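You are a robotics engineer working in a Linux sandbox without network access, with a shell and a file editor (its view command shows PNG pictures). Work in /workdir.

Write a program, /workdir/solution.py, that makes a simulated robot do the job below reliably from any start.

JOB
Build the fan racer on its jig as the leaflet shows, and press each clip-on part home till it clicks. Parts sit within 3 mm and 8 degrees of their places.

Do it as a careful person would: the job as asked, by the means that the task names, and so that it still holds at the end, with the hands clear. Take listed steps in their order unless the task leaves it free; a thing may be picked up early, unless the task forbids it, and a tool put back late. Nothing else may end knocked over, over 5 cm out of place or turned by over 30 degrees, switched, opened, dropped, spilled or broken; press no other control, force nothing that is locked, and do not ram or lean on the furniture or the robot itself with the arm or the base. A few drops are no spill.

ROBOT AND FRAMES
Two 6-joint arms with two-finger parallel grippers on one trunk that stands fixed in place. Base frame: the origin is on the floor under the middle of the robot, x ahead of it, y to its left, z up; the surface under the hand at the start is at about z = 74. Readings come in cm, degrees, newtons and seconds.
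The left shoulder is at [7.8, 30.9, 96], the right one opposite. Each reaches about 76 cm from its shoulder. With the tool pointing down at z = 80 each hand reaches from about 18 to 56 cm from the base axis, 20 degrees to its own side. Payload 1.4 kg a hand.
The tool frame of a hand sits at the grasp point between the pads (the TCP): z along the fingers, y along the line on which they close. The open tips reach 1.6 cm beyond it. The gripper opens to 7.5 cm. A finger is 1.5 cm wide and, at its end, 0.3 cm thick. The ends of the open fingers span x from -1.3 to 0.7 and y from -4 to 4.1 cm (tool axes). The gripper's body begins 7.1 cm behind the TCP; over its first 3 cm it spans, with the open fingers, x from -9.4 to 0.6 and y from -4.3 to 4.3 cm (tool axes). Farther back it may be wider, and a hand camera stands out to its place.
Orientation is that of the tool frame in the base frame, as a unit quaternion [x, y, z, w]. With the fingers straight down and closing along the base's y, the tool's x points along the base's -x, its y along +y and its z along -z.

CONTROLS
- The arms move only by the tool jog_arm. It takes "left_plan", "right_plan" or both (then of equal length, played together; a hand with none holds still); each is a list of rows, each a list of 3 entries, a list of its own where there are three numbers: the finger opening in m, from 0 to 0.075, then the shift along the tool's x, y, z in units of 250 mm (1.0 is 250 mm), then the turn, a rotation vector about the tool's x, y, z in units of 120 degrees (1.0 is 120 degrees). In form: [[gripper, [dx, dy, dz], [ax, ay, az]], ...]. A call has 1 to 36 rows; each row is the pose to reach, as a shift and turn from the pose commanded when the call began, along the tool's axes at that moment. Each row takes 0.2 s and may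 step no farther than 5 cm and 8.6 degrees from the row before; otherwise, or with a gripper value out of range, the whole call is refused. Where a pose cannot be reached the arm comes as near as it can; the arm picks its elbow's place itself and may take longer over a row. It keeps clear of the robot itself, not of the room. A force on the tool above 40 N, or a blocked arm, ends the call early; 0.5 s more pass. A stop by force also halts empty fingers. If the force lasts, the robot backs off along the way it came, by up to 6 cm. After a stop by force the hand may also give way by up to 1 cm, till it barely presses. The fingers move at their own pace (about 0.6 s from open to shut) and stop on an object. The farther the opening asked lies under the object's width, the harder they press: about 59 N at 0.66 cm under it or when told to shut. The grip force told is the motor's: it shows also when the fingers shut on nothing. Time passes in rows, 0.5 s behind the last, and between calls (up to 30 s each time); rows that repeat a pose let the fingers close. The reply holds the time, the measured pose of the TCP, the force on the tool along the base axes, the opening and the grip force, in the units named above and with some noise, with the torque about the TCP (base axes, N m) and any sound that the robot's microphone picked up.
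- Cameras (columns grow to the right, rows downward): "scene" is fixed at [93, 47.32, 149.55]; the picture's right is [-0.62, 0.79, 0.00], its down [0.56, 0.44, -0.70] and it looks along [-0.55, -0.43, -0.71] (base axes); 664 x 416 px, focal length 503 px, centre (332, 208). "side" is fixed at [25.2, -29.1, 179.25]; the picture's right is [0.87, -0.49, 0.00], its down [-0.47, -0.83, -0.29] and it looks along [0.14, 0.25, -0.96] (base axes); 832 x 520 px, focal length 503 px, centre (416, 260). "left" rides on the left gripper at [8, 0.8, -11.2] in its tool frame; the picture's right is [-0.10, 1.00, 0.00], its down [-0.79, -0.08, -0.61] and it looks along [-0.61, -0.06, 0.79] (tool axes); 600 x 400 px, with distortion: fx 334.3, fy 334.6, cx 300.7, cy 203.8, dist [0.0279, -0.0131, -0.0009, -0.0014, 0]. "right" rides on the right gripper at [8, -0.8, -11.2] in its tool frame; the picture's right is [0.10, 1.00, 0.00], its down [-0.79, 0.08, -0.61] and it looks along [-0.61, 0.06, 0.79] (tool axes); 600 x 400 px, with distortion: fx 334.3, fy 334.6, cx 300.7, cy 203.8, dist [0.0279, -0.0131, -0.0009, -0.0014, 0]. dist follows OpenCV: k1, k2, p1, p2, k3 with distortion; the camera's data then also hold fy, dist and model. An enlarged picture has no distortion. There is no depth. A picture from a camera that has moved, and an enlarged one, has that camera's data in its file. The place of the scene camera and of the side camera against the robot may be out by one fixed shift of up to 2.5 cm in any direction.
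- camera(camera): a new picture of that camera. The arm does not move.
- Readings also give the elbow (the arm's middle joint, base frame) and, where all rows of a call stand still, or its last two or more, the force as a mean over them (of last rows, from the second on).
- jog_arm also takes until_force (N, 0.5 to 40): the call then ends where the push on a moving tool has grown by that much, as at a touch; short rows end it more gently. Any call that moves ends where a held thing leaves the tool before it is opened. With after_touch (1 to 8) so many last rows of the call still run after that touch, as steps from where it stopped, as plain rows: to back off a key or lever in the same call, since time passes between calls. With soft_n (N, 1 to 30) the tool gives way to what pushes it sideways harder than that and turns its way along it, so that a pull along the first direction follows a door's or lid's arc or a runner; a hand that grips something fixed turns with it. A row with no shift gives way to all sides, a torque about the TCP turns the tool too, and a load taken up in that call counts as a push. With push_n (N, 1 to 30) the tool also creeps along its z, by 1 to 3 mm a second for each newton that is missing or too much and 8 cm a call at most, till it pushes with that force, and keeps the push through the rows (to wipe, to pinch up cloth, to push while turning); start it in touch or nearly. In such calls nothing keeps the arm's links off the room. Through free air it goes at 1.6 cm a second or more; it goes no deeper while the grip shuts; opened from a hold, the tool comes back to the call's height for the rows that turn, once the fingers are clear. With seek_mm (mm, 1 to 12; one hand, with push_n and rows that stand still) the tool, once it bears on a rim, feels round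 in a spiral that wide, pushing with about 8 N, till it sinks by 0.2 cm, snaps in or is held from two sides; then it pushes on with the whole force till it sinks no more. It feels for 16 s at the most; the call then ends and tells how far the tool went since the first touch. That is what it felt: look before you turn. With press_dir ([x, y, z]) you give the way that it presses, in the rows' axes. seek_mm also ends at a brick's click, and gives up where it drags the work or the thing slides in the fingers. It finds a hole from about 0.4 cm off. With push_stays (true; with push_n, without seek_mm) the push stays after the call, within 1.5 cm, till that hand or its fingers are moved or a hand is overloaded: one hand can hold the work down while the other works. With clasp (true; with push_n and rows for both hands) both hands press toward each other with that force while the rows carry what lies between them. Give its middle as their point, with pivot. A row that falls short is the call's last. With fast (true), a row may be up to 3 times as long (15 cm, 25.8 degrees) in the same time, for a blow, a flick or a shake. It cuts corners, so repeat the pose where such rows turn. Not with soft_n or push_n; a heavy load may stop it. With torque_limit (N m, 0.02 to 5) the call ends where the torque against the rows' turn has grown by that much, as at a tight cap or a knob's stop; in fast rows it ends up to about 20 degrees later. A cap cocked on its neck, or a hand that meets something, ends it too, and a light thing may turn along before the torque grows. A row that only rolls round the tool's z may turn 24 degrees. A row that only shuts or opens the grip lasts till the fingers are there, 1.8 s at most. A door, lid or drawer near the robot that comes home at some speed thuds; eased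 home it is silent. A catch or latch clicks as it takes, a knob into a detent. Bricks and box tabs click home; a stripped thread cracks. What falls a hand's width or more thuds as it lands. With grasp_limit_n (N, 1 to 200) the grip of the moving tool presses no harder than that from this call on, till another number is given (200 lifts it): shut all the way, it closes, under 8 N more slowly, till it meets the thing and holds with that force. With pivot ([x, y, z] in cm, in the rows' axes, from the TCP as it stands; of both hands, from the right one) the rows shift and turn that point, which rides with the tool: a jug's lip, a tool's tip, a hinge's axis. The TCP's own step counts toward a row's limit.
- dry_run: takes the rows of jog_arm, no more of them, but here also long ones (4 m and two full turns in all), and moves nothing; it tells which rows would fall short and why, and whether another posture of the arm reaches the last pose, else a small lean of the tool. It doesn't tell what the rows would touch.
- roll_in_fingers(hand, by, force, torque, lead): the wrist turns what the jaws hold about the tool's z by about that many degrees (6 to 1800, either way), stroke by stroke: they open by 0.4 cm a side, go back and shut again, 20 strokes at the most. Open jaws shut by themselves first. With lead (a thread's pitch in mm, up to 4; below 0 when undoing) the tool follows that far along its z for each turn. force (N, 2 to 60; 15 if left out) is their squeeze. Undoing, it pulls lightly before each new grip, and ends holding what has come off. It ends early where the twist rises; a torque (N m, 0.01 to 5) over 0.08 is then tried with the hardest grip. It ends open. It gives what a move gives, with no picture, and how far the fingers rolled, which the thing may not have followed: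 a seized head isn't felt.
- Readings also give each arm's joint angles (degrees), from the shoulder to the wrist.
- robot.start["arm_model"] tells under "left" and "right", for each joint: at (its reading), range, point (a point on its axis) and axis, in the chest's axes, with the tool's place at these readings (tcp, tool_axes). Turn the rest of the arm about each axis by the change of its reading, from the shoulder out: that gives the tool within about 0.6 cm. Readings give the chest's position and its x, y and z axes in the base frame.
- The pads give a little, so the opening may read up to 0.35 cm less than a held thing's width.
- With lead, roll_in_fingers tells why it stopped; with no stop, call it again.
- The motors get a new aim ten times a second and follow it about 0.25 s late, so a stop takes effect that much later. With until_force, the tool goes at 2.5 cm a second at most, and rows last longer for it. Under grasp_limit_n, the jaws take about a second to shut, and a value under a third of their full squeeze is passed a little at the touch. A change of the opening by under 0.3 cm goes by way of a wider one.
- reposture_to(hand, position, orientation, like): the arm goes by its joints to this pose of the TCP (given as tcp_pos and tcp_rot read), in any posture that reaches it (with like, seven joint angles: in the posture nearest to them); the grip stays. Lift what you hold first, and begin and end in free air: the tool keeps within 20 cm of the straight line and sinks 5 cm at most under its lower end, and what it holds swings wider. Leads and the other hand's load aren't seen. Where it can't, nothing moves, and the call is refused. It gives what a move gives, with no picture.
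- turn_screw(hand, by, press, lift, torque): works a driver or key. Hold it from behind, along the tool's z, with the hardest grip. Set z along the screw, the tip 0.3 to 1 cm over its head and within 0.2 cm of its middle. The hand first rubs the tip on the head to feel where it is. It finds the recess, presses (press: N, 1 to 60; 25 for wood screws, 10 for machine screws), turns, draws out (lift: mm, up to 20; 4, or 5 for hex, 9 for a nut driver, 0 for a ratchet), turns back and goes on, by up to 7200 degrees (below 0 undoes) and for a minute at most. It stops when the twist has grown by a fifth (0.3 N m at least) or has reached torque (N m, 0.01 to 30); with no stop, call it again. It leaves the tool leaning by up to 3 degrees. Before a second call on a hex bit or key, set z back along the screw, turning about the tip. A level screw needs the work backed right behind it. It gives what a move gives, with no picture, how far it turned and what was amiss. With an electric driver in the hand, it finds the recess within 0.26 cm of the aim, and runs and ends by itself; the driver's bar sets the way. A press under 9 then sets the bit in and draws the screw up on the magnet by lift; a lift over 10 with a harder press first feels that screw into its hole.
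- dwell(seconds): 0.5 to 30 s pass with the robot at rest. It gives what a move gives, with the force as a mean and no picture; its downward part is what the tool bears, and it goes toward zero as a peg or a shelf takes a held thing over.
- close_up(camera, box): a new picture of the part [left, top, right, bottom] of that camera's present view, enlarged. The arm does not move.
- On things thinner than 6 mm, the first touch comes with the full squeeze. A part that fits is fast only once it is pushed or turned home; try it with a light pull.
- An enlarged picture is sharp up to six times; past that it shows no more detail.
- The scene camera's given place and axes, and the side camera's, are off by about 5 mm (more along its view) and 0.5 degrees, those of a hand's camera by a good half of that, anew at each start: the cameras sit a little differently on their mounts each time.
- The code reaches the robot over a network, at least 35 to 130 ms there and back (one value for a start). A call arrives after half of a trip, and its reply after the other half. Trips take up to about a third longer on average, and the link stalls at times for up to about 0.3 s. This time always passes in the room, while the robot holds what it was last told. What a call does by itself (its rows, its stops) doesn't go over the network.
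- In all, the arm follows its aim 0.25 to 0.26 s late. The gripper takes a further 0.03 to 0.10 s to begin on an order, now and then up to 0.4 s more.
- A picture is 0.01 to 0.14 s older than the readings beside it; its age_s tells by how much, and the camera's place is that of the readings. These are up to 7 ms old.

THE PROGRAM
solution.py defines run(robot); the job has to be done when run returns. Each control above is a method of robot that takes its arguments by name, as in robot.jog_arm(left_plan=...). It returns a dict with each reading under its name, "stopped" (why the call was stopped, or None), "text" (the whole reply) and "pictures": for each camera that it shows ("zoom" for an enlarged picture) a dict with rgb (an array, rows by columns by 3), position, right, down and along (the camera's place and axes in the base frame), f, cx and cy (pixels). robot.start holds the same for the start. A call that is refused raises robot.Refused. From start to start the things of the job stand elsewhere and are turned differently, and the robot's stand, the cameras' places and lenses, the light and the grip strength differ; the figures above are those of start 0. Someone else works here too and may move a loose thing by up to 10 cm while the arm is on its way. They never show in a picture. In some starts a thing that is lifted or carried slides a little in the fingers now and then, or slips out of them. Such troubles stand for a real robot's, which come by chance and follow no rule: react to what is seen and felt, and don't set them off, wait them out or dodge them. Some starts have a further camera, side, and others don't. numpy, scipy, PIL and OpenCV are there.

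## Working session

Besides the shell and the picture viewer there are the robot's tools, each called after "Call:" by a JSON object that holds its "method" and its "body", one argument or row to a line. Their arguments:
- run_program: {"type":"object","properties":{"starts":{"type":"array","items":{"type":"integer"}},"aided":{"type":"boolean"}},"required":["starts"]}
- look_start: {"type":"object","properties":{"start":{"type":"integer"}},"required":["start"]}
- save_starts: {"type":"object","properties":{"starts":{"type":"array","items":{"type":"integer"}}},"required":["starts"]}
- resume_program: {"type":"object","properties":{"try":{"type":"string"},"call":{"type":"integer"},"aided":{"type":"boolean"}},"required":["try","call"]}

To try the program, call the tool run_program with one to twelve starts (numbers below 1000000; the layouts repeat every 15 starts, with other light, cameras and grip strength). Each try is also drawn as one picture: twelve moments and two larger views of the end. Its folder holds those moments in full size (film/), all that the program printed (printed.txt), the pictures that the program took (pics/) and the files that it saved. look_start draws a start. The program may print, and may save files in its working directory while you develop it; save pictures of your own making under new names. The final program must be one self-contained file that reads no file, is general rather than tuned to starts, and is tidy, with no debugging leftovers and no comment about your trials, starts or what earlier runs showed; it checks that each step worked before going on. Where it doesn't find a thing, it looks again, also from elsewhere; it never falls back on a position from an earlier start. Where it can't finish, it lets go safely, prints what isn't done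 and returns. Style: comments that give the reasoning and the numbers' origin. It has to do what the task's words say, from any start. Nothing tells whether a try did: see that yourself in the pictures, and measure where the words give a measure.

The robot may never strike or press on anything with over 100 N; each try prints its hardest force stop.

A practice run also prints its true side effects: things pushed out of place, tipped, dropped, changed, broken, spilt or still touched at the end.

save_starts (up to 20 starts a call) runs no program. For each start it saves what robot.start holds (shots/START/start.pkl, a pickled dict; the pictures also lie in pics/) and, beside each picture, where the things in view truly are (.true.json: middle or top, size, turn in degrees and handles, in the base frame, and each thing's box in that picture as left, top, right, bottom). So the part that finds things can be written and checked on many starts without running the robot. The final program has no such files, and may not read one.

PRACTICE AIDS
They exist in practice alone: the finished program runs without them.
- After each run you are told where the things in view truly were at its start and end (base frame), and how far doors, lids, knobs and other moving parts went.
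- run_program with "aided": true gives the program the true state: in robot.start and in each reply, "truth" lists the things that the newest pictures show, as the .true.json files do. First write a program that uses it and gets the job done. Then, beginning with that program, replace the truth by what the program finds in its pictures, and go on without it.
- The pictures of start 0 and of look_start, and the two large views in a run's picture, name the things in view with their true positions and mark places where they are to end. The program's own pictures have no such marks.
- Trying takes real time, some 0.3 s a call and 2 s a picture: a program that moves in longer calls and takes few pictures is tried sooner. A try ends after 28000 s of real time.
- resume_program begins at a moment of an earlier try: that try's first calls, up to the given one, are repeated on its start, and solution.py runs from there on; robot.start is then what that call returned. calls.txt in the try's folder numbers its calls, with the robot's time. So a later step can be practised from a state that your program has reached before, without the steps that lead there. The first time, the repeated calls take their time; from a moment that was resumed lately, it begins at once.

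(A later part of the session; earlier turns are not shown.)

```bash
cd /workdir && cat dev/mk.sh && cat dev/dbg.py && wc -l src/*.py && ls runs | tail -5
```

```text
#!/bin/sh
cd /workdir; cat src/*.py "$@" > solution.py; python3 -m py_compile solution.py

import pickle,traceback
np.set_printoptions(suppress=True,precision=2,linewidth=170)
def _draw(view,fit):
    im=np.ascontiguousarray(np.clip(view.rgb[...,::-1],0,255).astype(np.uint8))
    for m in (fit.marks if fit else []):
        if m.view is view:
            px=view.pixels(apply(m.thing.node.T,m.points))
            for p,a in zip(px,m.agreed):
                c=(0,255,0) if a>.4 else (0,255,255) if a>.1 else (0,0,255)
                cv2.circle(im,tuple(int(v) for v in np.round((p-.5)*8)),5,c,-1,cv2.LINE_AA,3)
    return np.ascontiguousarray(im[::-1,::-1]) if view.hand is not None else im
def _watch(self,fit,views,first=0):
    self.shots+=not first
    for k,v in enumerate(views): cv2.imwrite(f'w{self.shots:03d}_{k+first}.jpg',_draw(v,fit),[cv2.IMWRITE_JPEG_QUALITY,85])
def LOG(*a,**k):
    with open('log.txt','a') as f: print(*a,file=f,**k)
Bench.watch,Bench.shots,Bench.log=_watch,0,staticmethod(LOG)
Bench.show=lambda self,g:"%.1f,%.1f,%.1f° %.2f,%.2f,%.2f"%(*deg(g[:3]),*g[3:])
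_run=run
def run(robot):
    try: _run(robot)
    except Exception: LOG(traceback.format_exc()); print(traceback.format_exc()[-300:])
    LOG('END cpu',time.process_time())
# ---- dev abort
class Abort(BaseException): pass
LIMIT=[1900]
_getattr=Listener.__getattr__
def _ga(self,control):
    f=_getattr(self,control)
    def call(**a):
        r=f(**a)
        if 'truth' in r: TRUTH[:]=r['truth']
        if r.get('time',0)>LIMIT[0]: raise Abort()
        return r
    return call
TRUTH=[]
Listener.__getattr__=_ga
_run2=run
def run(robot):
    try: _run2(robot)
    except Abort: LOG('ABORT'); print('abort')
def truth(self,*names):
    out=[]
    for t in TRUTH:
        if any(n in t['name'] for n in names):
            out.append("%s %.2f,%.2f,%.2f t%s y%s"%(t['name'].split()[-1],*apply(inv(self.car),t['centre']),t['tilt'],t['yaw']))
    LOG(' TRUE',*out,sep=' | ')
def truth(self,*names):
    out=[]
    for t in TRUTH:
        p=apply(inv(self.car),t['centre'])
        if any(n in t['name'] for n in names) and abs(p[1])<6 and abs(p[0])<17:
            out.append("%s %.2f,%.2f,%.2f t%s y%s"%(t['name'].split()[-1][:4],*p,t['tilt'],t['yaw']))
    if out: LOG(' TRUE',*out,sep=' | ')
_accept=Job.accept
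def _acc(self,part,step):
    r=_accept(self,part,step); truth(self,*((part.kind[:5],) if not 10<step<14 else ('pylon','motor','clamp','prop'))); return r
Job.accept=_acc
   228 src/a_geo.py
   187 src/b_models.py
    80 src/b_parts.py
   361 src/c_fit.py
   268 src/d_arm.py
   352 src/e_plan.py
   279 src/f_find.py
   388 src/g_bench.py
   322 src/h_job.py
   238 src/i_run.py
  2703 total
027_start38
027_start39
027_start40
027_start42
028_start0
```

```bash
cd /workdir && sed -i 's/LIMIT=\[1900\]/LIMIT=[2600]/' dev/dbg.py && dev/mk.sh dev/dbg.py && cat src/d_arm.py src/h_job.py | head -c 29000
```

```text
# ---------------------------------------------------------------------------------------------
# The arms. Their joints here are: azimuth, shoulder, elbow, wrist pitch, wrist side and roll (degrees).
# ---------------------------------------------------------------------------------------------
# The links' sizes follow from the robot's arm model. The limits keep some degrees from the joints' ends,
# and the elbow away from the stretched arm.
SIDES = dict(left=1, right=-1)
UPPER_ARM, FOREARM, CRANK, WRIST_LINK = 26.4, 25.224, 13.762, 7.4
WRIST_TO_TCP = np.array([4.4, 0, 16.63])
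LOWEST, HIGHEST = np.array([-95, -40, 30, -85, -80, -114]), np.array([95, 110, 165, 85, 80, 114])
# Friction: a joint comes to rest this far behind its aim when it has turned down, or up (measured in free air).
LAG = np.array([[-0.22, -1.08, -0.55, -0.45, -0.41, -0.35], [0.25, 0.78, 0.68, 0.45, 0.41, 0.35]])
STIFFNESS = np.array([80, 80, 80, 10, 10, 10])      # N m per radian that a joint is held off its aim
WIDEST = 7.5
BEAM = (14, 89)         # the x of its front and the z of its top


def shoulder_of(side):
    return np.array([6.0, 30.0 * SIDES[side], 96.0])


def forward(side, joints):
    """The tool's pose at some joint angles, and how it turns and shifts per degree of each."""
    azimuth, shoulder, elbow, pitch, lean, roll = np.moveaxis(rad(joints), -1, 0)[..., None]
    out, across = np.cos(azimuth) * EX + np.sin(azimuth) * EY, np.cos(azimuth) * EY - np.sin(azimuth) * EX
    toward = lambda angle: np.sin(angle) * out + np.cos(angle) * EZ
    link = toward(shoulder + elbow + pitch)
    steps = [0 * out + shoulder_of(side), 2 * out, UPPER_ARM * toward(shoulder),
             FOREARM * toward(shoulder + elbow - rad(CRANK)), WRIST_LINK * link, 0 * out]
    hinges = np.cumsum(np.stack(steps, -2), -2)
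    z, level = np.cos(lean) * link + np.sin(lean) * across, np.cross(across, link)
    x = np.cos(roll) * level + np.sin(roll) * np.cross(z, level)
    T = np.zeros(x.shape[:-1] + (4, 4)) + np.eye(4)
    T[..., :3, :3] = np.stack([x, np.cross(z, x), z], -1)
    T[..., :3, 3] = hinges[..., 5, :] + T[..., :3, :3] @ WRIST_TO_TCP
    axes = np.stack([0 * out + EZ, across, across, across, -level, z], -2)
    rates = np.concatenate([axes, np.cross(axes, T[..., None, :3, 3] - hinges)], -1)
    return T, rad(np.swapaxes(rates, -1, -2))


def inverse(side, T):
    """The joint angles for some tool poses. Out of reach, the arm points that way with its elbow at 25 degrees."""
    x, z = T[..., :3, 0], T[..., :3, 2]
    wrist = T[..., :3, 3] - T[..., :3, :3] @ WRIST_TO_TCP - shoulder_of(side)
    out = unit(wrist * (1, 1, 0))
    across = np.cross(EZ, out)
    dot = lambda a, b: (a * b).sum(-1)
    link = unit(z - dot(z, across)[..., None] * across)
    far, high = dot(wrist - WRIST_LINK * link, out) - 2, (wrist - WRIST_LINK * link)[..., 2]
    bend = np.arccos(np.clip((far ** 2 + high ** 2 - UPPER_ARM ** 2 - FOREARM ** 2) / (2 * UPPER_ARM * FOREARM), -1, 0.98))
    shoulder = np.arctan2(far, high) - np.arctan2(FOREARM * np.sin(bend), UPPER_ARM + FOREARM * np.cos(bend))
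    elbow, level = bend + rad(CRANK), np.cross(across, link)
    pitch = np.arctan2(dot(link, out), link[..., 2]) % (2 * np.pi) - shoulder - elbow
    return deg(np.stack([np.arctan2(out[..., 1], out[..., 0]), shoulder, elbow, pitch, np.arcsin(np.clip(dot(z, across), -1, 1)),
                         np.arctan2(dot(x, np.cross(z, level)), dot(x, level))], -1))


def leeway(joints):
    """How many degrees the joint that is nearest to its limit has left."""
    return np.minimum(joints - LOWEST, HIGHEST - joints).min(-1)


def own_room(side, joints):
    """How many cm the hand has left before the robot stops it. As dry runs tell, the camera, the wrist and the
    corners of the gripper's body must keep 5 cm from the beam that bears the arms, and 10 cm from the shoulder."""
    T = forward(side, joints)[0]
    points = np.array([-WRIST_TO_TCP, (8.3, 0, -11.5), *product((-8, -1), (-4, 4), [-9])]) @ T[:, :3, :3].swapaxes(1, 2) + T[:, None, :3, 3]
    beam = norm(np.maximum(points[..., ::2] - BEAM, 0), axis=-1) - 5
    shoulder = norm((points - shoulder_of(side))[..., :2], axis=-1) - (18, 10, 10, 10, 10, 10)      # nearer, the azimuth would whip round
    return np.minimum(beam, shoulder).min(1)


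class Flex:
    """How an arm's true pose differs from its readings, learnt by a Kalman filter from its camera.

    Each joint is off by a constant, by its sag, by a gain, by the play in its gears and by a remainder
    that is forgotten as the arm moves on. The robot's place and the tool's mount are a little off too."""

    def __init__(self, side):
        self.side = side
        self.values = np.zeros(42)
        self.values[18:24] = (-0.15, 0, 0, 0, -0.1, -0.1)
        self.rest = np.array([0.1, 0.12, 0.15, 0.2, 0.2, 0.25])
        self.spread = np.diag(np.r_[[2] * 6, 0.01, [0.8] * 4, 0.01, [0.2] * 6, [0.06] * 6, self.rest,
                                    0.003, 0.003, 0.01, 1.5, 1.5, 0.7, [0.005] * 3, [0.3] * 3] ** 2)

    def features(self, joints, slack):
        levers = deg(forward(self.side, joints)[1][..., 5, :]) / (1, 50, 30, 15, 15, 15)
        terms = (1, levers, rad(joints - (0, 30, 90, 45, 0, 0)), slack, 1)
        return np.stack(np.broadcast_arrays(*terms), -2)

    def bend(self, joints, slack=0):
        return (self.features(joints, slack) * self.values[:30].reshape(5, 6)).sum(-2)

    @property
    def play(self):
        return self.values[18:24]

    def mounts(self):
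        return nudged(np.eye(4), self.values[30:36]), nudged(np.eye(4), self.values[36:])

    def tool(self, angles):
        """The tool's true pose at some true joint angles."""
        stand, mount = self.mounts()
        return stand @ forward(self.side, angles)[0] @ mount

    def angles(self, T):
        stand, mount = self.mounts()
        return inverse(self.side, inv(stand) @ T @ inv(mount))

    def slopes(self, joints, slack, point):
        """How a frame that rides on the tool at this point turns and shifts with each of the values."""
        T, rates = forward(self.side, joints + self.bend(joints, slack))
        carried = lambda arm: np.block([[np.eye(3), np.zeros((3, 3))], [-skew(arm), np.eye(3)]])
        arm = T[:3, :3] @ point
        by_joints = np.hstack([rates * row for row in self.features(joints, slack)])
        return carried(arm) @ np.c_[by_joints, carried(T[:3, 3]), np.kron(np.eye(2), T[:3, :3])]

    def forget(self, travel):
        """The remainder is new after some 25 degrees of travel."""
        kept = np.ones(42)
        kept[24:30] = np.exp(-travel / 25)
        self.values *= kept
        self.spread *= np.outer(kept, kept)
        self.spread[24:30, 24:30] += np.diag(self.rest ** 2 * (1 - kept[24:30] ** 2))

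    def unsettle(self, degrees):
        self.spread[24:30, 24:30] += np.diag((self.rest / self.rest[0] * degrees) ** 2)

    def learn(self, slopes, node):
        """Takes in what a fit has made of a node whose prior came from these slopes."""
        expected = slopes @ self.spread @ slopes.T
        gain = self.spread @ slopes.T @ np.linalg.inv(expected)
        self.values += gain @ gap(node.T, node.prior)
        self.spread -= gain @ (expected - node.spread) @ gain.T


class Arm:
    """One arm, steered by its true joint angles: the readings plus what Flex adds to them."""

    def __init__(self, robot, side):
        self.robot, self.side, self.flex = robot, side, Flex(side)
        self.opening, self.slack, self.aim, self.barred = WIDEST, np.zeros(6), None, []
        self.joints = inverse(side, self.pose_in(robot.start))
        self.note(robot.start)
        self.eye_read = inv(self.pose_in(robot.start)) @ camera_pose(robot.start["pictures"][side])
        self.eye = self.eye_read.copy()

    def pose_in(self, reply):
        return pose(Rotation.from_quat(reply[f"{self.side}_tcp_rot"]).as_matrix(), reply[f"{self.side}_tcp_pos"])

    def note_pose(self, T):
        joints = inverse(self.side, T)
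        self.slack = np.clip(self.slack + (joints - self.joints) / 0.15, -1, 1)     # the play is about 0.15 degrees each way
        self.flex.forget(norm(joints - self.joints))
        self.joints = joints

    def note(self, reply):
        self.note_pose(self.pose_in(reply))
        self.width, self.force = reply[f"{self.side}_width"], np.array(reply[f"{self.side}_wrist_force"])
        self.reply = reply
        return reply

    @property
    def angles(self):
        return self.joints + self.flex.bend(self.joints, self.slack)

    @property
    def tool(self):
        return self.flex.tool(self.angles)

    def readings_for(self, angles):
        return angles - self.flex.bend(angles - self.flex.bend(angles))

    @property
    def astray(self):
        """Whether it has come to rest farther from its aim than friction accounts for."""
        return self.aim is None or np.abs(inverse(self.side, self.aim) - self.joints).max() > 4

    def regain_aim(self):
        """Rows count from the last aim, which is unknown after a stop or a row that fell short; a move to a given pose sets it anew."""
        self.aim = forward(self.side, self.joints)[0]
        with suppress(self.robot.refused):
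            self.note(self.robot.reposture_to(hand=self.side, position=self.aim[:3, 3].tolist(),
                                              orientation=Rotation.from_matrix(self.aim[:3, :3]).as_quat().tolist()))

    def send(self, aims, **options):
        """Plays some aims (poses as the arm reads them), cut into rows that are short enough."""
        rows, last = [], self.aim
        for aim in aims:
            step = gap(aim, last)
            count = int(max(norm(step[3:]) / 4.8, deg(norm(step[:3])) / 8.3)) + 1
            rows += [nudged(last, step * k / count) for k in range(1, count)] + [aim]
            last = aim
        for first in range(0, len(rows), 36):
            chunk = rows[first:first + 36]
            plan = [[self.opening / 100, (D[:3, 3] / 25).tolist(), (deg(logr(D)) / 120).tolist()] for D in inv(self.aim) @ chunk]
            self.aim = chunk[-1]
            self.note(self.robot.jog_arm(**{f"{self.side}_plan": plan}, **options))
            if self.reply["stopped"] or "out of reach" in self.reply["text"]:
                if not self.reply["stopped"]: LOG(" <SHORT", self.reply["text"].split("can: ")[-1].split(")")[0], self.joints.round(), ">", end="")  #D
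                self.aim = None
                break
        return self.reply

    def aims_for(self, way):
        """The aims that take the joints along a way of true angles. A joint that is to move is aimed ahead
        by its friction and play; one that is to stay is aimed at the middle of its dead band."""
        aims, angles, slack = [], self.angles, self.slack
        for goal in way:
            heading = np.sign(goal - angles) * (np.abs(goal - angles) > 0.012)
            angles, slack = np.where(heading, goal, angles), np.where(heading, heading, slack)
            joints = angles - self.flex.bend(self.readings_for(angles), slack)
            aims.append(joints + LAG.mean(0) + heading * (LAG[1] - LAG[0]) / 2)
        return list(forward(self.side, np.array(aims))[0])

    def follow(self, way, rest=0, **options):
        """The first row only takes up the dead bands; else the joints would start one after the other, and the tool swerve."""
        if self.aim is None:
            self.regain_aim()
        aims = self.aims_for([self.angles + np.clip(way[0] - self.angles, -0.015, 0.015), *way])
        return self.send(aims + aims[-1:] * rest, **options)

    def line_to(self, goal, step):
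        """The true angles along the straight line to a pose, in steps that shrink toward its end."""
        start = self.tool
        twist = gap(goal, start)
        length, left = max(norm(twist[3:]), deg(norm(twist[:3])) / 3, 1e-6), [0.0]
        while left[0] + 1.5 * min(step, 0.25 + 0.7 * left[0]) < length:
            left.insert(0, left[0] + min(step, 0.25 + 0.7 * left[0]))
        return list(self.flex.angles(np.array([nudged(start, twist * (1 - d / length)) for d in left])))

    def move(self, goal, step=2.5, **options):
        return self.follow(self.line_to(goal, step), **options)

    def settle(self, goal, back, within, point=(0, 0, TIP), tries=6):
        """Comes to a pose from the direction back, till a point on the tool is within so many cm of its
        place across that direction. The joints stick and slip, so each arrival differs by about a
        millimetre; coming anew leaves them all leaning the way on. The aim leads by little, as a miss that
        stays may be something in the way; and a part that has snapped in meanwhile isn't lifted again."""
        lead, snaps = np.zeros(3), self.robot.snaps
        for attempt in range(tries + 1):
            miss = apply(goal, point) - apply(self.tool, point)
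            along = miss @ back
            off = norm(miss - along * back)
            if attempt == tries or self.robot.snaps > snaps or (off < within * (1 + 0.12 * attempt) and abs(along) < 0.15):
                return off
            lead += miss * (0.4 if attempt else 0)
            aside = lead - (lead @ back) * back
            lead = aside * min(0.15 / max(norm(aside), 1e-6), 1) + np.clip(lead @ back, -0.1, 0.4) * back
            self.follow(self.flex.angles(np.array([moved(goal, lead + back * d) for d in (0.5, 0.5, 0.25, 0)])))

    def push(self, force, point, rows=2):
        """Bears on what the hand touches with a force that acts at a point. Each joint is aimed beyond where it
        is by its share of the load; an aim straight beyond the tool would make the soft wrist shove sideways."""
        if self.aim is None:
            self.regain_aim()
        load = np.r_[np.cross(point - self.tool[:3, 3], force), force] / 100
        lean, friction = deg(load @ deg(forward(self.side, self.angles)[1]) / STIFFNESS), (LAG[1] - LAG[0]) / 2
        aim = forward(self.side, self.joints + LAG.mean(0) + lean + np.clip(lean, -friction, friction))[0]
        return self.send([nudged(self.aim, gap(aim, self.aim) * k / rows) for k in range(1, rows + 1)])

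    def grip(self, opening, **options):
        """Sets the fingers and waits for them."""
        self.opening = float(np.clip(opening, 0, WIDEST))
        if self.aim is None:
            self.regain_aim()
        return self.send([self.aim], **options)

# ---------------------------------------------------------------------------------------------
# The hands' work on one part: taking it, carrying it, and setting it down or in.
# ---------------------------------------------------------------------------------------------
GIVE = 0.027        # cm that the readings run ahead of the tool for each newton that it bears


class Hands(Bench):
    def __init__(self, robot):
        super().__init__(robot)
        self.grasp = self.first_hold = self.width = None
        self.jostled = False

    def one(self, kind):
        return next(part for part in self.parts if part.kind == kind)

    @property
    def clips_due(self):
        return sum(part.step is not None and KINDS[part.kind].clips for part in self.parts)

    def lying(self, part, cm, degrees):
        """The belief that a part lies about where it was seen; if that is flat, it has the height of what is under it."""
        T = part.node.T
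        lowest = apply(T, part.shape.hull)[:, 2].min()
        level = min((MAT_Z, TABLE_Z), key=lambda z: abs(z - lowest))
        side = np.abs(T[2, :3]).argmax()
        if abs(T[2, side]) < 0.9985 or abs(lowest - level) > 0.25:
            return Node(T, spread=spread_of(degrees, cm))
        T = pose(aligning(T[:3, side] * np.sign(T[2, side]), EZ) @ T[:3, :3], T[:3, 3])
        T[2, 3] += level - apply(T, part.shape.hull)[:, 2].min()
        return Node(T, spread=spread_of((0.4, 0.4, degrees), (cm, cm, 0.025)))

    def opening_round(self, part, tool, width, least):
        """An opening that puts the fingers about half way between a part and whatever is beside it."""
        spares = np.arange(0.1, 2.05, 0.1)
        clear = self.space(part).clearance(gripper_points(np.array([tool] * len(spares)), width + 2 * spares, 0)[0], 1)
        room = spares[np.logical_and.accumulate(clear > min(clear[0], 0) - 0.05)].max()
        return min(width + 2 * max(0.55 * room + 0.05, least), WIDEST)

    def take(self, route):
        """Grips a part as the route has it, measuring it twice on the way there and once more in the fingers."""
        cost, arm, self.grasp = route.start
        part, width, kind, planned = route.part, route.grasps.width[self.grasp], route.kind, route.part.node.T
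        tool = inv(planned) @ route.first_stance
        stance = lambda back: kind.rolled_as(part.node.T, planned) @ tool @ shift(*back * BACK)
        arm.opening = self.opening_round(part, stance(0), width, route.spare)
        self.log(f" take {arm.side} cost {cost:.1f} w {width:.2f}/{arm.opening:.1f} weak {route.grasps.weakness[self.grasp]:.1f} tilt {deg(np.arccos(-(planned @ tool)[2, 2])):.0f}", end="")  #D
        self.travel(arm, stance(6.5))
        part.sure = False
        for back, cm, degrees in ((2.5, 0.25, 4), (0, 0.12, 2)):
            support = self.measure(part, self.lying(part, cm, degrees))
            cm, degrees = kind.off(part.node.T, planned)
            self.log(f" [{support:.2f} {cm:.2f} {degrees:.0f}]", end="")  #D
            if support < 0.17:
                route.grasps.blame(self.grasp)
            if support < 0.17 or cm > 0.7 or degrees > 12:
                raise Trouble(f"the {part.kind} doesn't lie as it did")
            self.check(arm.move(stance(back), 2.5 if back else 1.0))
        arm.settle(stance(0), stance(0)[:3, :3] @ BACK, 0.12)
        off = apart(arm.tool, stance(0))[0]
        if off > 0.5:
            route.grasps.blame(self.grasp)
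            raise Trouble(f"the fingers don't get to the {part.kind}")
        arm.push(np.zeros(3), arm.tool[:3, 3], 1)       # else the joints creep on while the fingers shut
        # Gently at first, so that a part that slips out isn't shot away; 0.8 cm under its width gives the full squeeze.
        for newtons in (10, 200):
            self.check(arm.grip(width - 0.8 - kind.tabs, grasp_limit_n=newtons))
            self.log(f" g{arm.width}/{arm.reply[arm.side + '_grasp_force']:.0f}", end="")  #D
        self.log(f" off {off:.2f}", end="")  #D
        short = width - 0.12 - arm.width        # the pads give by 0.12 cm
        if not -0.1 - route.spare < short < 0.4 + kind.tabs:
            route.grasps.blame(self.grasp)
            raise Trouble(f"the fingers didn't shut on the {part.kind} as they should")
        arm.flex.unsettle(0.1)
        shoved = 0.12 + 0.4 * abs(short)
        beliefs = [Node(part.node.T, spread=spread_of(2.5, (shoved, shoved, 0.05)))]
        if route.askew is not None:
            beliefs = [Node(T, spread=spread_of(8, (0.3, 0.3, 0.12))) for T in (part.node.T, part.node.T @ route.askew)]
        support, part.node = max(((self.measure(part, belief), part.node) for belief in beliefs), key=lambda pair: pair[0])
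        # From here on the part's frame is that of the look-alike which was gripped.
        part.node = Node(kind.rolled_as(part.node.T, planned) @ route.facing)
        self.held, self.width, self.jostled = part, arm.width, False
        self.hold = self.first_hold = inv(arm.tool @ arm.eye) @ part.node.T
        self.log(f" sup {support:.2f} in hand", self.show(gap(route.grasps.tool[self.grasp], inv(arm.eye @ self.hold))), self.shots)  #D

    def stance(self, goal):
        """The tool's pose that puts the held part at a goal."""
        return goal @ inv(self.arm.eye @ self.hold)

    def shifted_to(self, goal):
        """The same, but with the tool's axes kept: in a stretched arm the least turn costs the joints a long way."""
        return moved(self.arm.tool, goal[:3, 3] - (self.arm.tool @ self.arm.eye @ self.hold)[:3, 3])

    def felt(self, goal):
        """Where the arm's readings put the held part, in the frame of a goal."""
        return (inv(goal) @ self.arm.tool @ self.arm.eye @ self.hold)[:3, 3]

    def look_held(self):
        """Finds the hand's place and the part's in the hand. Returns whether the part has slid in the fingers.

        One camera tells distance poorly, so along its line of sight the part is believed to be as it was gripped,
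        when the ground told its height. If it slides, it does so downward, and turns about the line between the pads.
        A turn alone is easily seen where there is none, so it is believed only once the part has met something."""
        arm, part, view = self.arm, self.held, self.hand_view()
        views, start, fits = [view, self.closer(view, part.centre, part.shape.radius + 1.0)], view.eye.T, []
        sight, down, across = unit(self.first_hold[:3, 3]), start[2, :3], arm.eye[1, :3]
        steady = spread_of(1.0, (0.07, 0.07, 0.03), aligning(EZ, sight))
        sliding = spread_of(2.0, 0.12) + spread_of(0, (0, 0, 0.5), aligning(EZ, down)) + spread_of((0, 0, 12), 0, aligning(EZ, across))
        part.weight = 1.0
        for spread, reaches in ((steady, (0.3, 0.15, 0.08, 0.06)), (sliding, (1.0, 0.6, 0.3, 0.15, 0.08, 0.06))):
            view.eye.T, part.node = start, Node(start @ self.hold, 100, 100)
            fit = Fit(views, self.things, reaches, Tie(view.eye, part.node, self.first_hold, spread))
            hold = KINDS[part.kind].rolled_as(inv(view.eye.T) @ part.node.T, self.first_hold)
            fits.append((fit.support(part)[0], hold, view.eye.T, view.eye.spread, fit))
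            cm, degrees = apart(hold, self.first_hold)
            if fits[0][0] > 0.4 and cm < 0.13 and degrees < 2.5:
                break
        aside = norm(np.cross(apply(hold, part.shape.middle) - apply(self.first_hold, part.shape.middle), sight))
        slid = fits[-1][0] > fits[0][0] + 0.03 and (aside > 0.16 or (cm > 0.2 or degrees > 3) and (self.jostled or fits[0][0] < 0.25))
        if len(fits) > 1 and not slid and (cm > 0.2 or degrees > 3): self.log(f" (noslid {fits[0][0]:.2f}>{fits[1][0]:.2f} {cm:.2f} {degrees:.0f})", end="")  #D
        support, self.hold, view.eye.T, view.eye.spread, fit = fits[-1 if slid else 0]
        part.node, part.weight = Node(view.eye.T @ self.hold), 0
        self.watch(fit, views)  #D
        arm.flex.learn(view.slopes, view.eye)
        self.log(f" h{support:.2f}", end="")  #D
        if slid:
            self.log(f" SLID {fits[0][0]:.2f}", self.show(gap(inv(arm.eye @ self.hold), inv(arm.eye @ self.first_hold))), self.shots)  #D
            self.first_hold = self.hold
        if support < 0.12:
            raise Trouble(f"the {part.kind} isn't in the fingers as it was")
        return slid

    def let_go(self):
        """Opens the fingers as far as there is room, and draws them back."""
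        arm, part, tool = self.arm, self.held, self.arm.tool
        opening = self.opening_round(part, tool, arm.width + 0.12, Route.PUTTING_SPARE)
        part.node, part.sure, self.held = Node(tool @ arm.eye @ self.hold), False, None
        arm.grip(opening)
        self.log(f" open +{(opening - self.width) / 2:.2f} jump %.2f,%.2f,%.2f" % tuple((inv(tool) @ arm.tool)[:3, 3]), end="")  #D
        self.check(arm.move(tool @ shift(*4.5 * BACK), 1.0))

    def set_down(self, goal):
        part = self.held
        self.arm.move(self.stance(moved(goal, -0.1 * EZ)), 1.0)
        self.let_go()
        part.node = Node(goal)
        support = self.measure(part, self.lying(part, 0.2, 4))
        cm, degrees = KINDS[part.kind].off(part.node.T, goal)
        self.log(f" set down at {apply(inv(self.mat), goal[:3, 3]).round()} tilt {deg(np.arccos(min(goal[2, 2], 1))):.0f} sup {support:.2f}", self.show(gap(part.node.T, goal)), self.shots)  #D
        part.sure = support > 0.33 and cm < 0.4 and degrees < 6 and goal[2, 2] > 0.999

    def line_up(self, goal, snaps):
        """Brings the held part to a pose (a function, since what it is to meet is measured anew at each look),
        till it is seen within a millimetre of it. It is turned only higher up, and not at all once it has snapped in."""
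        arm = self.arm
        self.check(arm.move(self.stance(goal() @ shift(0, 0, 0.4))))
        self.look_held()
        for _ in range(4):
            if apart(self.stance(goal()), arm.tool)[1] > 0.8:
                self.check(arm.move(self.stance(goal() @ shift(0, 0, 0.5))))
            tool = self.shifted_to(goal())
            self.check(arm.move(tool))
            if self.robot.snaps == snaps:
                arm.settle(tool, goal()[:3, 2], 0.06, (arm.eye @ self.hold)[:3, 3])
            if self.robot.snaps > snaps:
                return
            self.look_held()
            self.log(" (%.2f,%.2f)" % tuple(self.felt(goal())[:2]), end="")  #D
            if norm(self.felt(goal())[:2]) < 0.09:
                return

    def press(self, goal, snaps):
        """Bears on the held part ever harder, till it clicks or is low enough to be let go; or till it shows that it
        stands on something, or slides away. The clips take at 5 N or less, and more only pops those beside them."""
        arm, kind, force = self.arm, KINDS[self.held.kind], 0
        for harder in (3, 6, 10, None):
            height = self.felt(goal)[2] + GIVE * force
            self.log(f" F{force}:%.2f,%.2f,{height:.2f}" % tuple(self.felt(goal)[:2]), end="")  #D
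            clicked = self.robot.clicks > self.clips_due or self.robot.snaps > snaps and height < kind.lead - 0.25
            home = kind.clips and clicked or (kind.drop or not kind.clips) and height < 0.2 + kind.drop
            on_pegs = -0.2 < height < kind.lead - 0.4 and norm(self.felt(goal)[:2]) < 0.3
            stuck = force >= 6 and height > (kind.lead - 0.3 if kind.clips else 0)
            if home or stuck or height < -0.4 or harder is None or arm.reply["stopped"]:
                break
            force = harder
            arm.push(-force * goal[:3, 2], apply(goal, (0, 0, 0.4)))
        if home and kind.snug:
            force = 4
            arm.push(kind.snug * goal[:3, 0] - force * goal[:3, 2], apply(goal, (0, 0, 0.4)))
            self.log(" snug %.2f,%.2f,%.2f" % tuple(self.felt(goal)), end="")  #D
        if force or arm.reply["stopped"]:
            arm.push(np.zeros(3), goal[:3, 3])
            arm.flex.unsettle(0.1)
        return home or kind.clips and (self.robot.snaps > snaps and height < kind.lead - 0.25 or on_pegs)

    def insert(self, goal):
        """Feels the held part into its seat and lets go of it there. A peg finds its hole from about 1.5 mm off;
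        after each miss the next try aims at the place that is then the likeliest.

        A clip that takes while it is held tears at what it sits on. So one that may be let go early is, and is
        pressed home afterwards."""
        arm, part, kind = self.arm, self.held, KINDS[self.held.kind]
        spots = np.mgrid[-10:11, -10:11].reshape(2, -1).T * 0.05
        catch = lambda aim, blur: 1 / (1 + np.exp((norm(spots - aim, axis=-1) - 0.15) / blur))
        odds, aim = (1 + (norm(spots, axis=1) / 0.28) ** 2) ** -3.0, np.zeros(2)
        for _ in range(6):
            self.log(f"  in {aim}", end="")  #D
            snaps = self.robot.snaps
            self.line_up(lambda: goal() @ shift(*aim, kind.lead + 0.25), snaps)
            if self.robot.snaps == snaps:
                arm.move(self.shifted_to(goal() @ shift(*aim, kind.clips * kind.drop or -0.1)), 0.5)
            tried, self.jostled = self.felt(goal())[:2], True
            home = self.press(goal(), snaps)
            self.log(" HOME" if home else " miss", self.shots)  #D
            if home:
                self.let_go()
                part.node, part.clipped = Node(goal()), kind.clips and self.robot.snaps > snaps
                return True
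            odds *= (1 - 0.7 * catch(aim, 0.03)) * (1 - 0.6 * catch(tried, 0.03))
            aim = spots[(catch(spots[:, None], 0.05) @ odds).argmax()]
            self.check(arm.move(self.shifted_to(goal() @ shift(*self.felt(goal())[:2], kind.lead + 0.6)), 0.7))
        self.check(arm.move(self.stance(goal() @ shift(0, 0, 4))))
        return False

    def plan_touch(self, part, arms, dislike=lambda tools: 0):
        """The best way to rest the shut fingertips on the top of a part that sits on the car: an arm, its tool's
        pose and the point touched; None if there is no way. Only leans that an arm can take there are weighed."""
        T, space, options = part.node.T, self.space(part), []
        top = apply(T, (0, 0, part.shape.hull[:, 2].max() + 0.5))
        top[2] = max(top[2], space.height(top) + 0.5)
        trials = shift(*top) @ PRODDING_LINES[PRODDING_LINES[:, :3, 2] @ T[:3, 2] < -0.3] @ shift(0, 0, -TIP)
        for arm in arms:
            axes = trials[np.isfinite(stance_costs(arm, space, trials, 0, 0, 0 * EZ)), :3, :3]
            tools, points, costs = touches(part.shape,
```

```bash
cd /workdir && cat src/d_arm.py src/h_job.py | tail -c +29001
```

```text
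 T[:3, :3].T @ axes)
            tools, points = T @ tools, apply(T, points)
            bare = np.flatnonzero(space.height(points) < points[:, 2])
            tools, points, costs = (a[bare[np.argsort(costs[bare])[:15000]]] for a in (tools, points, costs))
            costs += stance_costs(arm, space, tools, 0, 0, 3 * T[:3, 2]) + dislike(tools) + (arm is not self.arm)
            if np.isfinite(costs).any():
                options.append((costs.min(), arm, tools[costs.argmin()], points[costs.argmin()]))
        plan = min(options, key=lambda option: option[0], default=None)
        if plan: self.log(f" touch {part.kind} {plan[1].side} {plan[0]:.1f} at", apply(inv(T), plan[3]).round(1), "z", (plan[2][:3, 2] @ self.car[:3, :3]).round(1), end="")  #D
        return plan and plan[1:]

    def touch(self, tool, back):
        """Brings the shut fingertips from 3 cm back to a pose in which they rest on something."""
        for stand_off in (1.0, 0.5):
            self.look()
            self.check(self.arm.move(moved(tool, stand_off * back)))
        self.arm.settle(moved(tool, 0.5 * back), back, 0.1)
        self.check(self.arm.move(moved(tool, -0.1 * back), 0.4))
        self.log(" %.2f,%.2f,%.2f" % tuple((self.arm.tool[:3, 3] - tool[:3, 3]) @ self.car[:3, :3]), end="")  #D

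    @contextmanager
    def steadying(self, part, stance):
        """A push on the propeller would tip the pylon off its pegs. So while one hand works on it, at about
        some stance, the other one bears down on the clamp, leaning in from the car's front."""
        worker, held, plan = self.arm, self.held, None
        helper = next(arm for arm in self.arms if arm is not worker)
        if part.kind == "propeller":
            self.hands = [Thing(hand_model(worker.width), stance, 0)]
            plan = self.plan_touch(self.one("clamp"), [helper], lambda tools: 6 * np.abs(tools[:, :3, 2] @ self.car[:3, 0] - 0.6))
        try:
            if plan:
                self.arm, self.held, helper.opening = helper, None, 0.0
                try:
                    self.swing(helper, moved(plan[1], 3 * EZ), self.space())
                    self.touch(plan[1], EZ)
                    for force in (5, 11):
                        if apart(helper.tool, plan[1])[0] < 0.7:        # else it has slid off
                            helper.push(-force * EZ, plan[2])
                        self.log(" %.2f,%.2f,%.2f" % tuple((helper.tool[:3, 3] - plan[1][:3, 3]) @ self.car[:3, :3]), end="")  #D
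                    self.log(" holds", helper.force, self.shots)  #D
                finally:
                    self.arm, self.held = worker, held
            self.hands = [Thing(hand_model(0), helper.tool, 0)] * bool(plan)
            yield
        finally:
            self.hands = []
            if plan:
                helper.note(max(worker.reply, helper.reply, key=lambda reply: reply["time"]))
                self.log(" helper %.2f,%.2f,%.2f" % tuple((helper.tool[:3, 3] - plan[1][:3, 3]) @ self.car[:3, :3]), helper.force, end="")  #D
                helper.push(np.zeros(3), plan[2])
                helper.move(moved(helper.tool, 3 * EZ), 1.0)

    def prod(self, part, forces):
        """Presses a part that sits in its seat home with the shut fingertips. A clip takes only if the part itself is pressed."""
        plan, seat, snaps = self.plan_touch(part, self.arms), part.node.T, self.robot.snaps
        if not plan:
            self.log(" no way to prod", part.kind)  #D
            return
        arm, tool, point = plan
        arm.opening = 0.0
        self.travel(arm, moved(tool, 3 * seat[:3, 2]))
        with self.steadying(part, tool):
            self.touch(tool, seat[:3, 2])
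            for force in forces:
                if self.robot.clicks >= self.clips_due or arm.reply["stopped"] or apart(arm.tool, tool)[0] > 0.7:
                    break
                arm.push(force * unit(apply(seat, -3 * EZ) - point), point)
                self.log(f" F{force}:%.2f,%.2f,%.2f" % tuple((arm.tool[:3, 3] - tool[:3, 3]) @ self.car[:3, :3]), end="")  #D
            arm.push(np.zeros(3), point)
            self.check(arm.move(moved(arm.tool, 3 * seat[:3, 2]), 1.0))
        part.clipped |= self.robot.snaps > snaps
        self.log("", self.shots)  #D

    def recover(self):
        """Gets the hand clear after a step has gone wrong. A part that has left the fingers lies about under them;
        one that has clicked is let go where it is."""
        arm, part = self.arm, self.held
        if part and arm.width < arm.opening + min(0.3, self.width / 2):
            self.held, part.sure = None, False
            part.node = Node(arm.tool @ arm.eye @ self.hold)
            part.node = Node(moved(part.node.T, (MAT_Z + 1 - part.centre[2]) * EZ))
        elif part and self.robot.clicks > self.clips_due:
            self.held, part.sure = None, False
        if self.held:
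            arm.move(moved(arm.tool, 2 * (self.car[:3, 0] if part.kind == "propeller" else EZ)))
        else:
            if arm.width > arm.opening + 0.2:       # the fingers press on something
                arm.grip(arm.width + 1.0)
            arm.move(arm.tool @ shift(*4 * BACK * (arm.tool[2, 3] < MAT_Z + 10)), 1.0)
```

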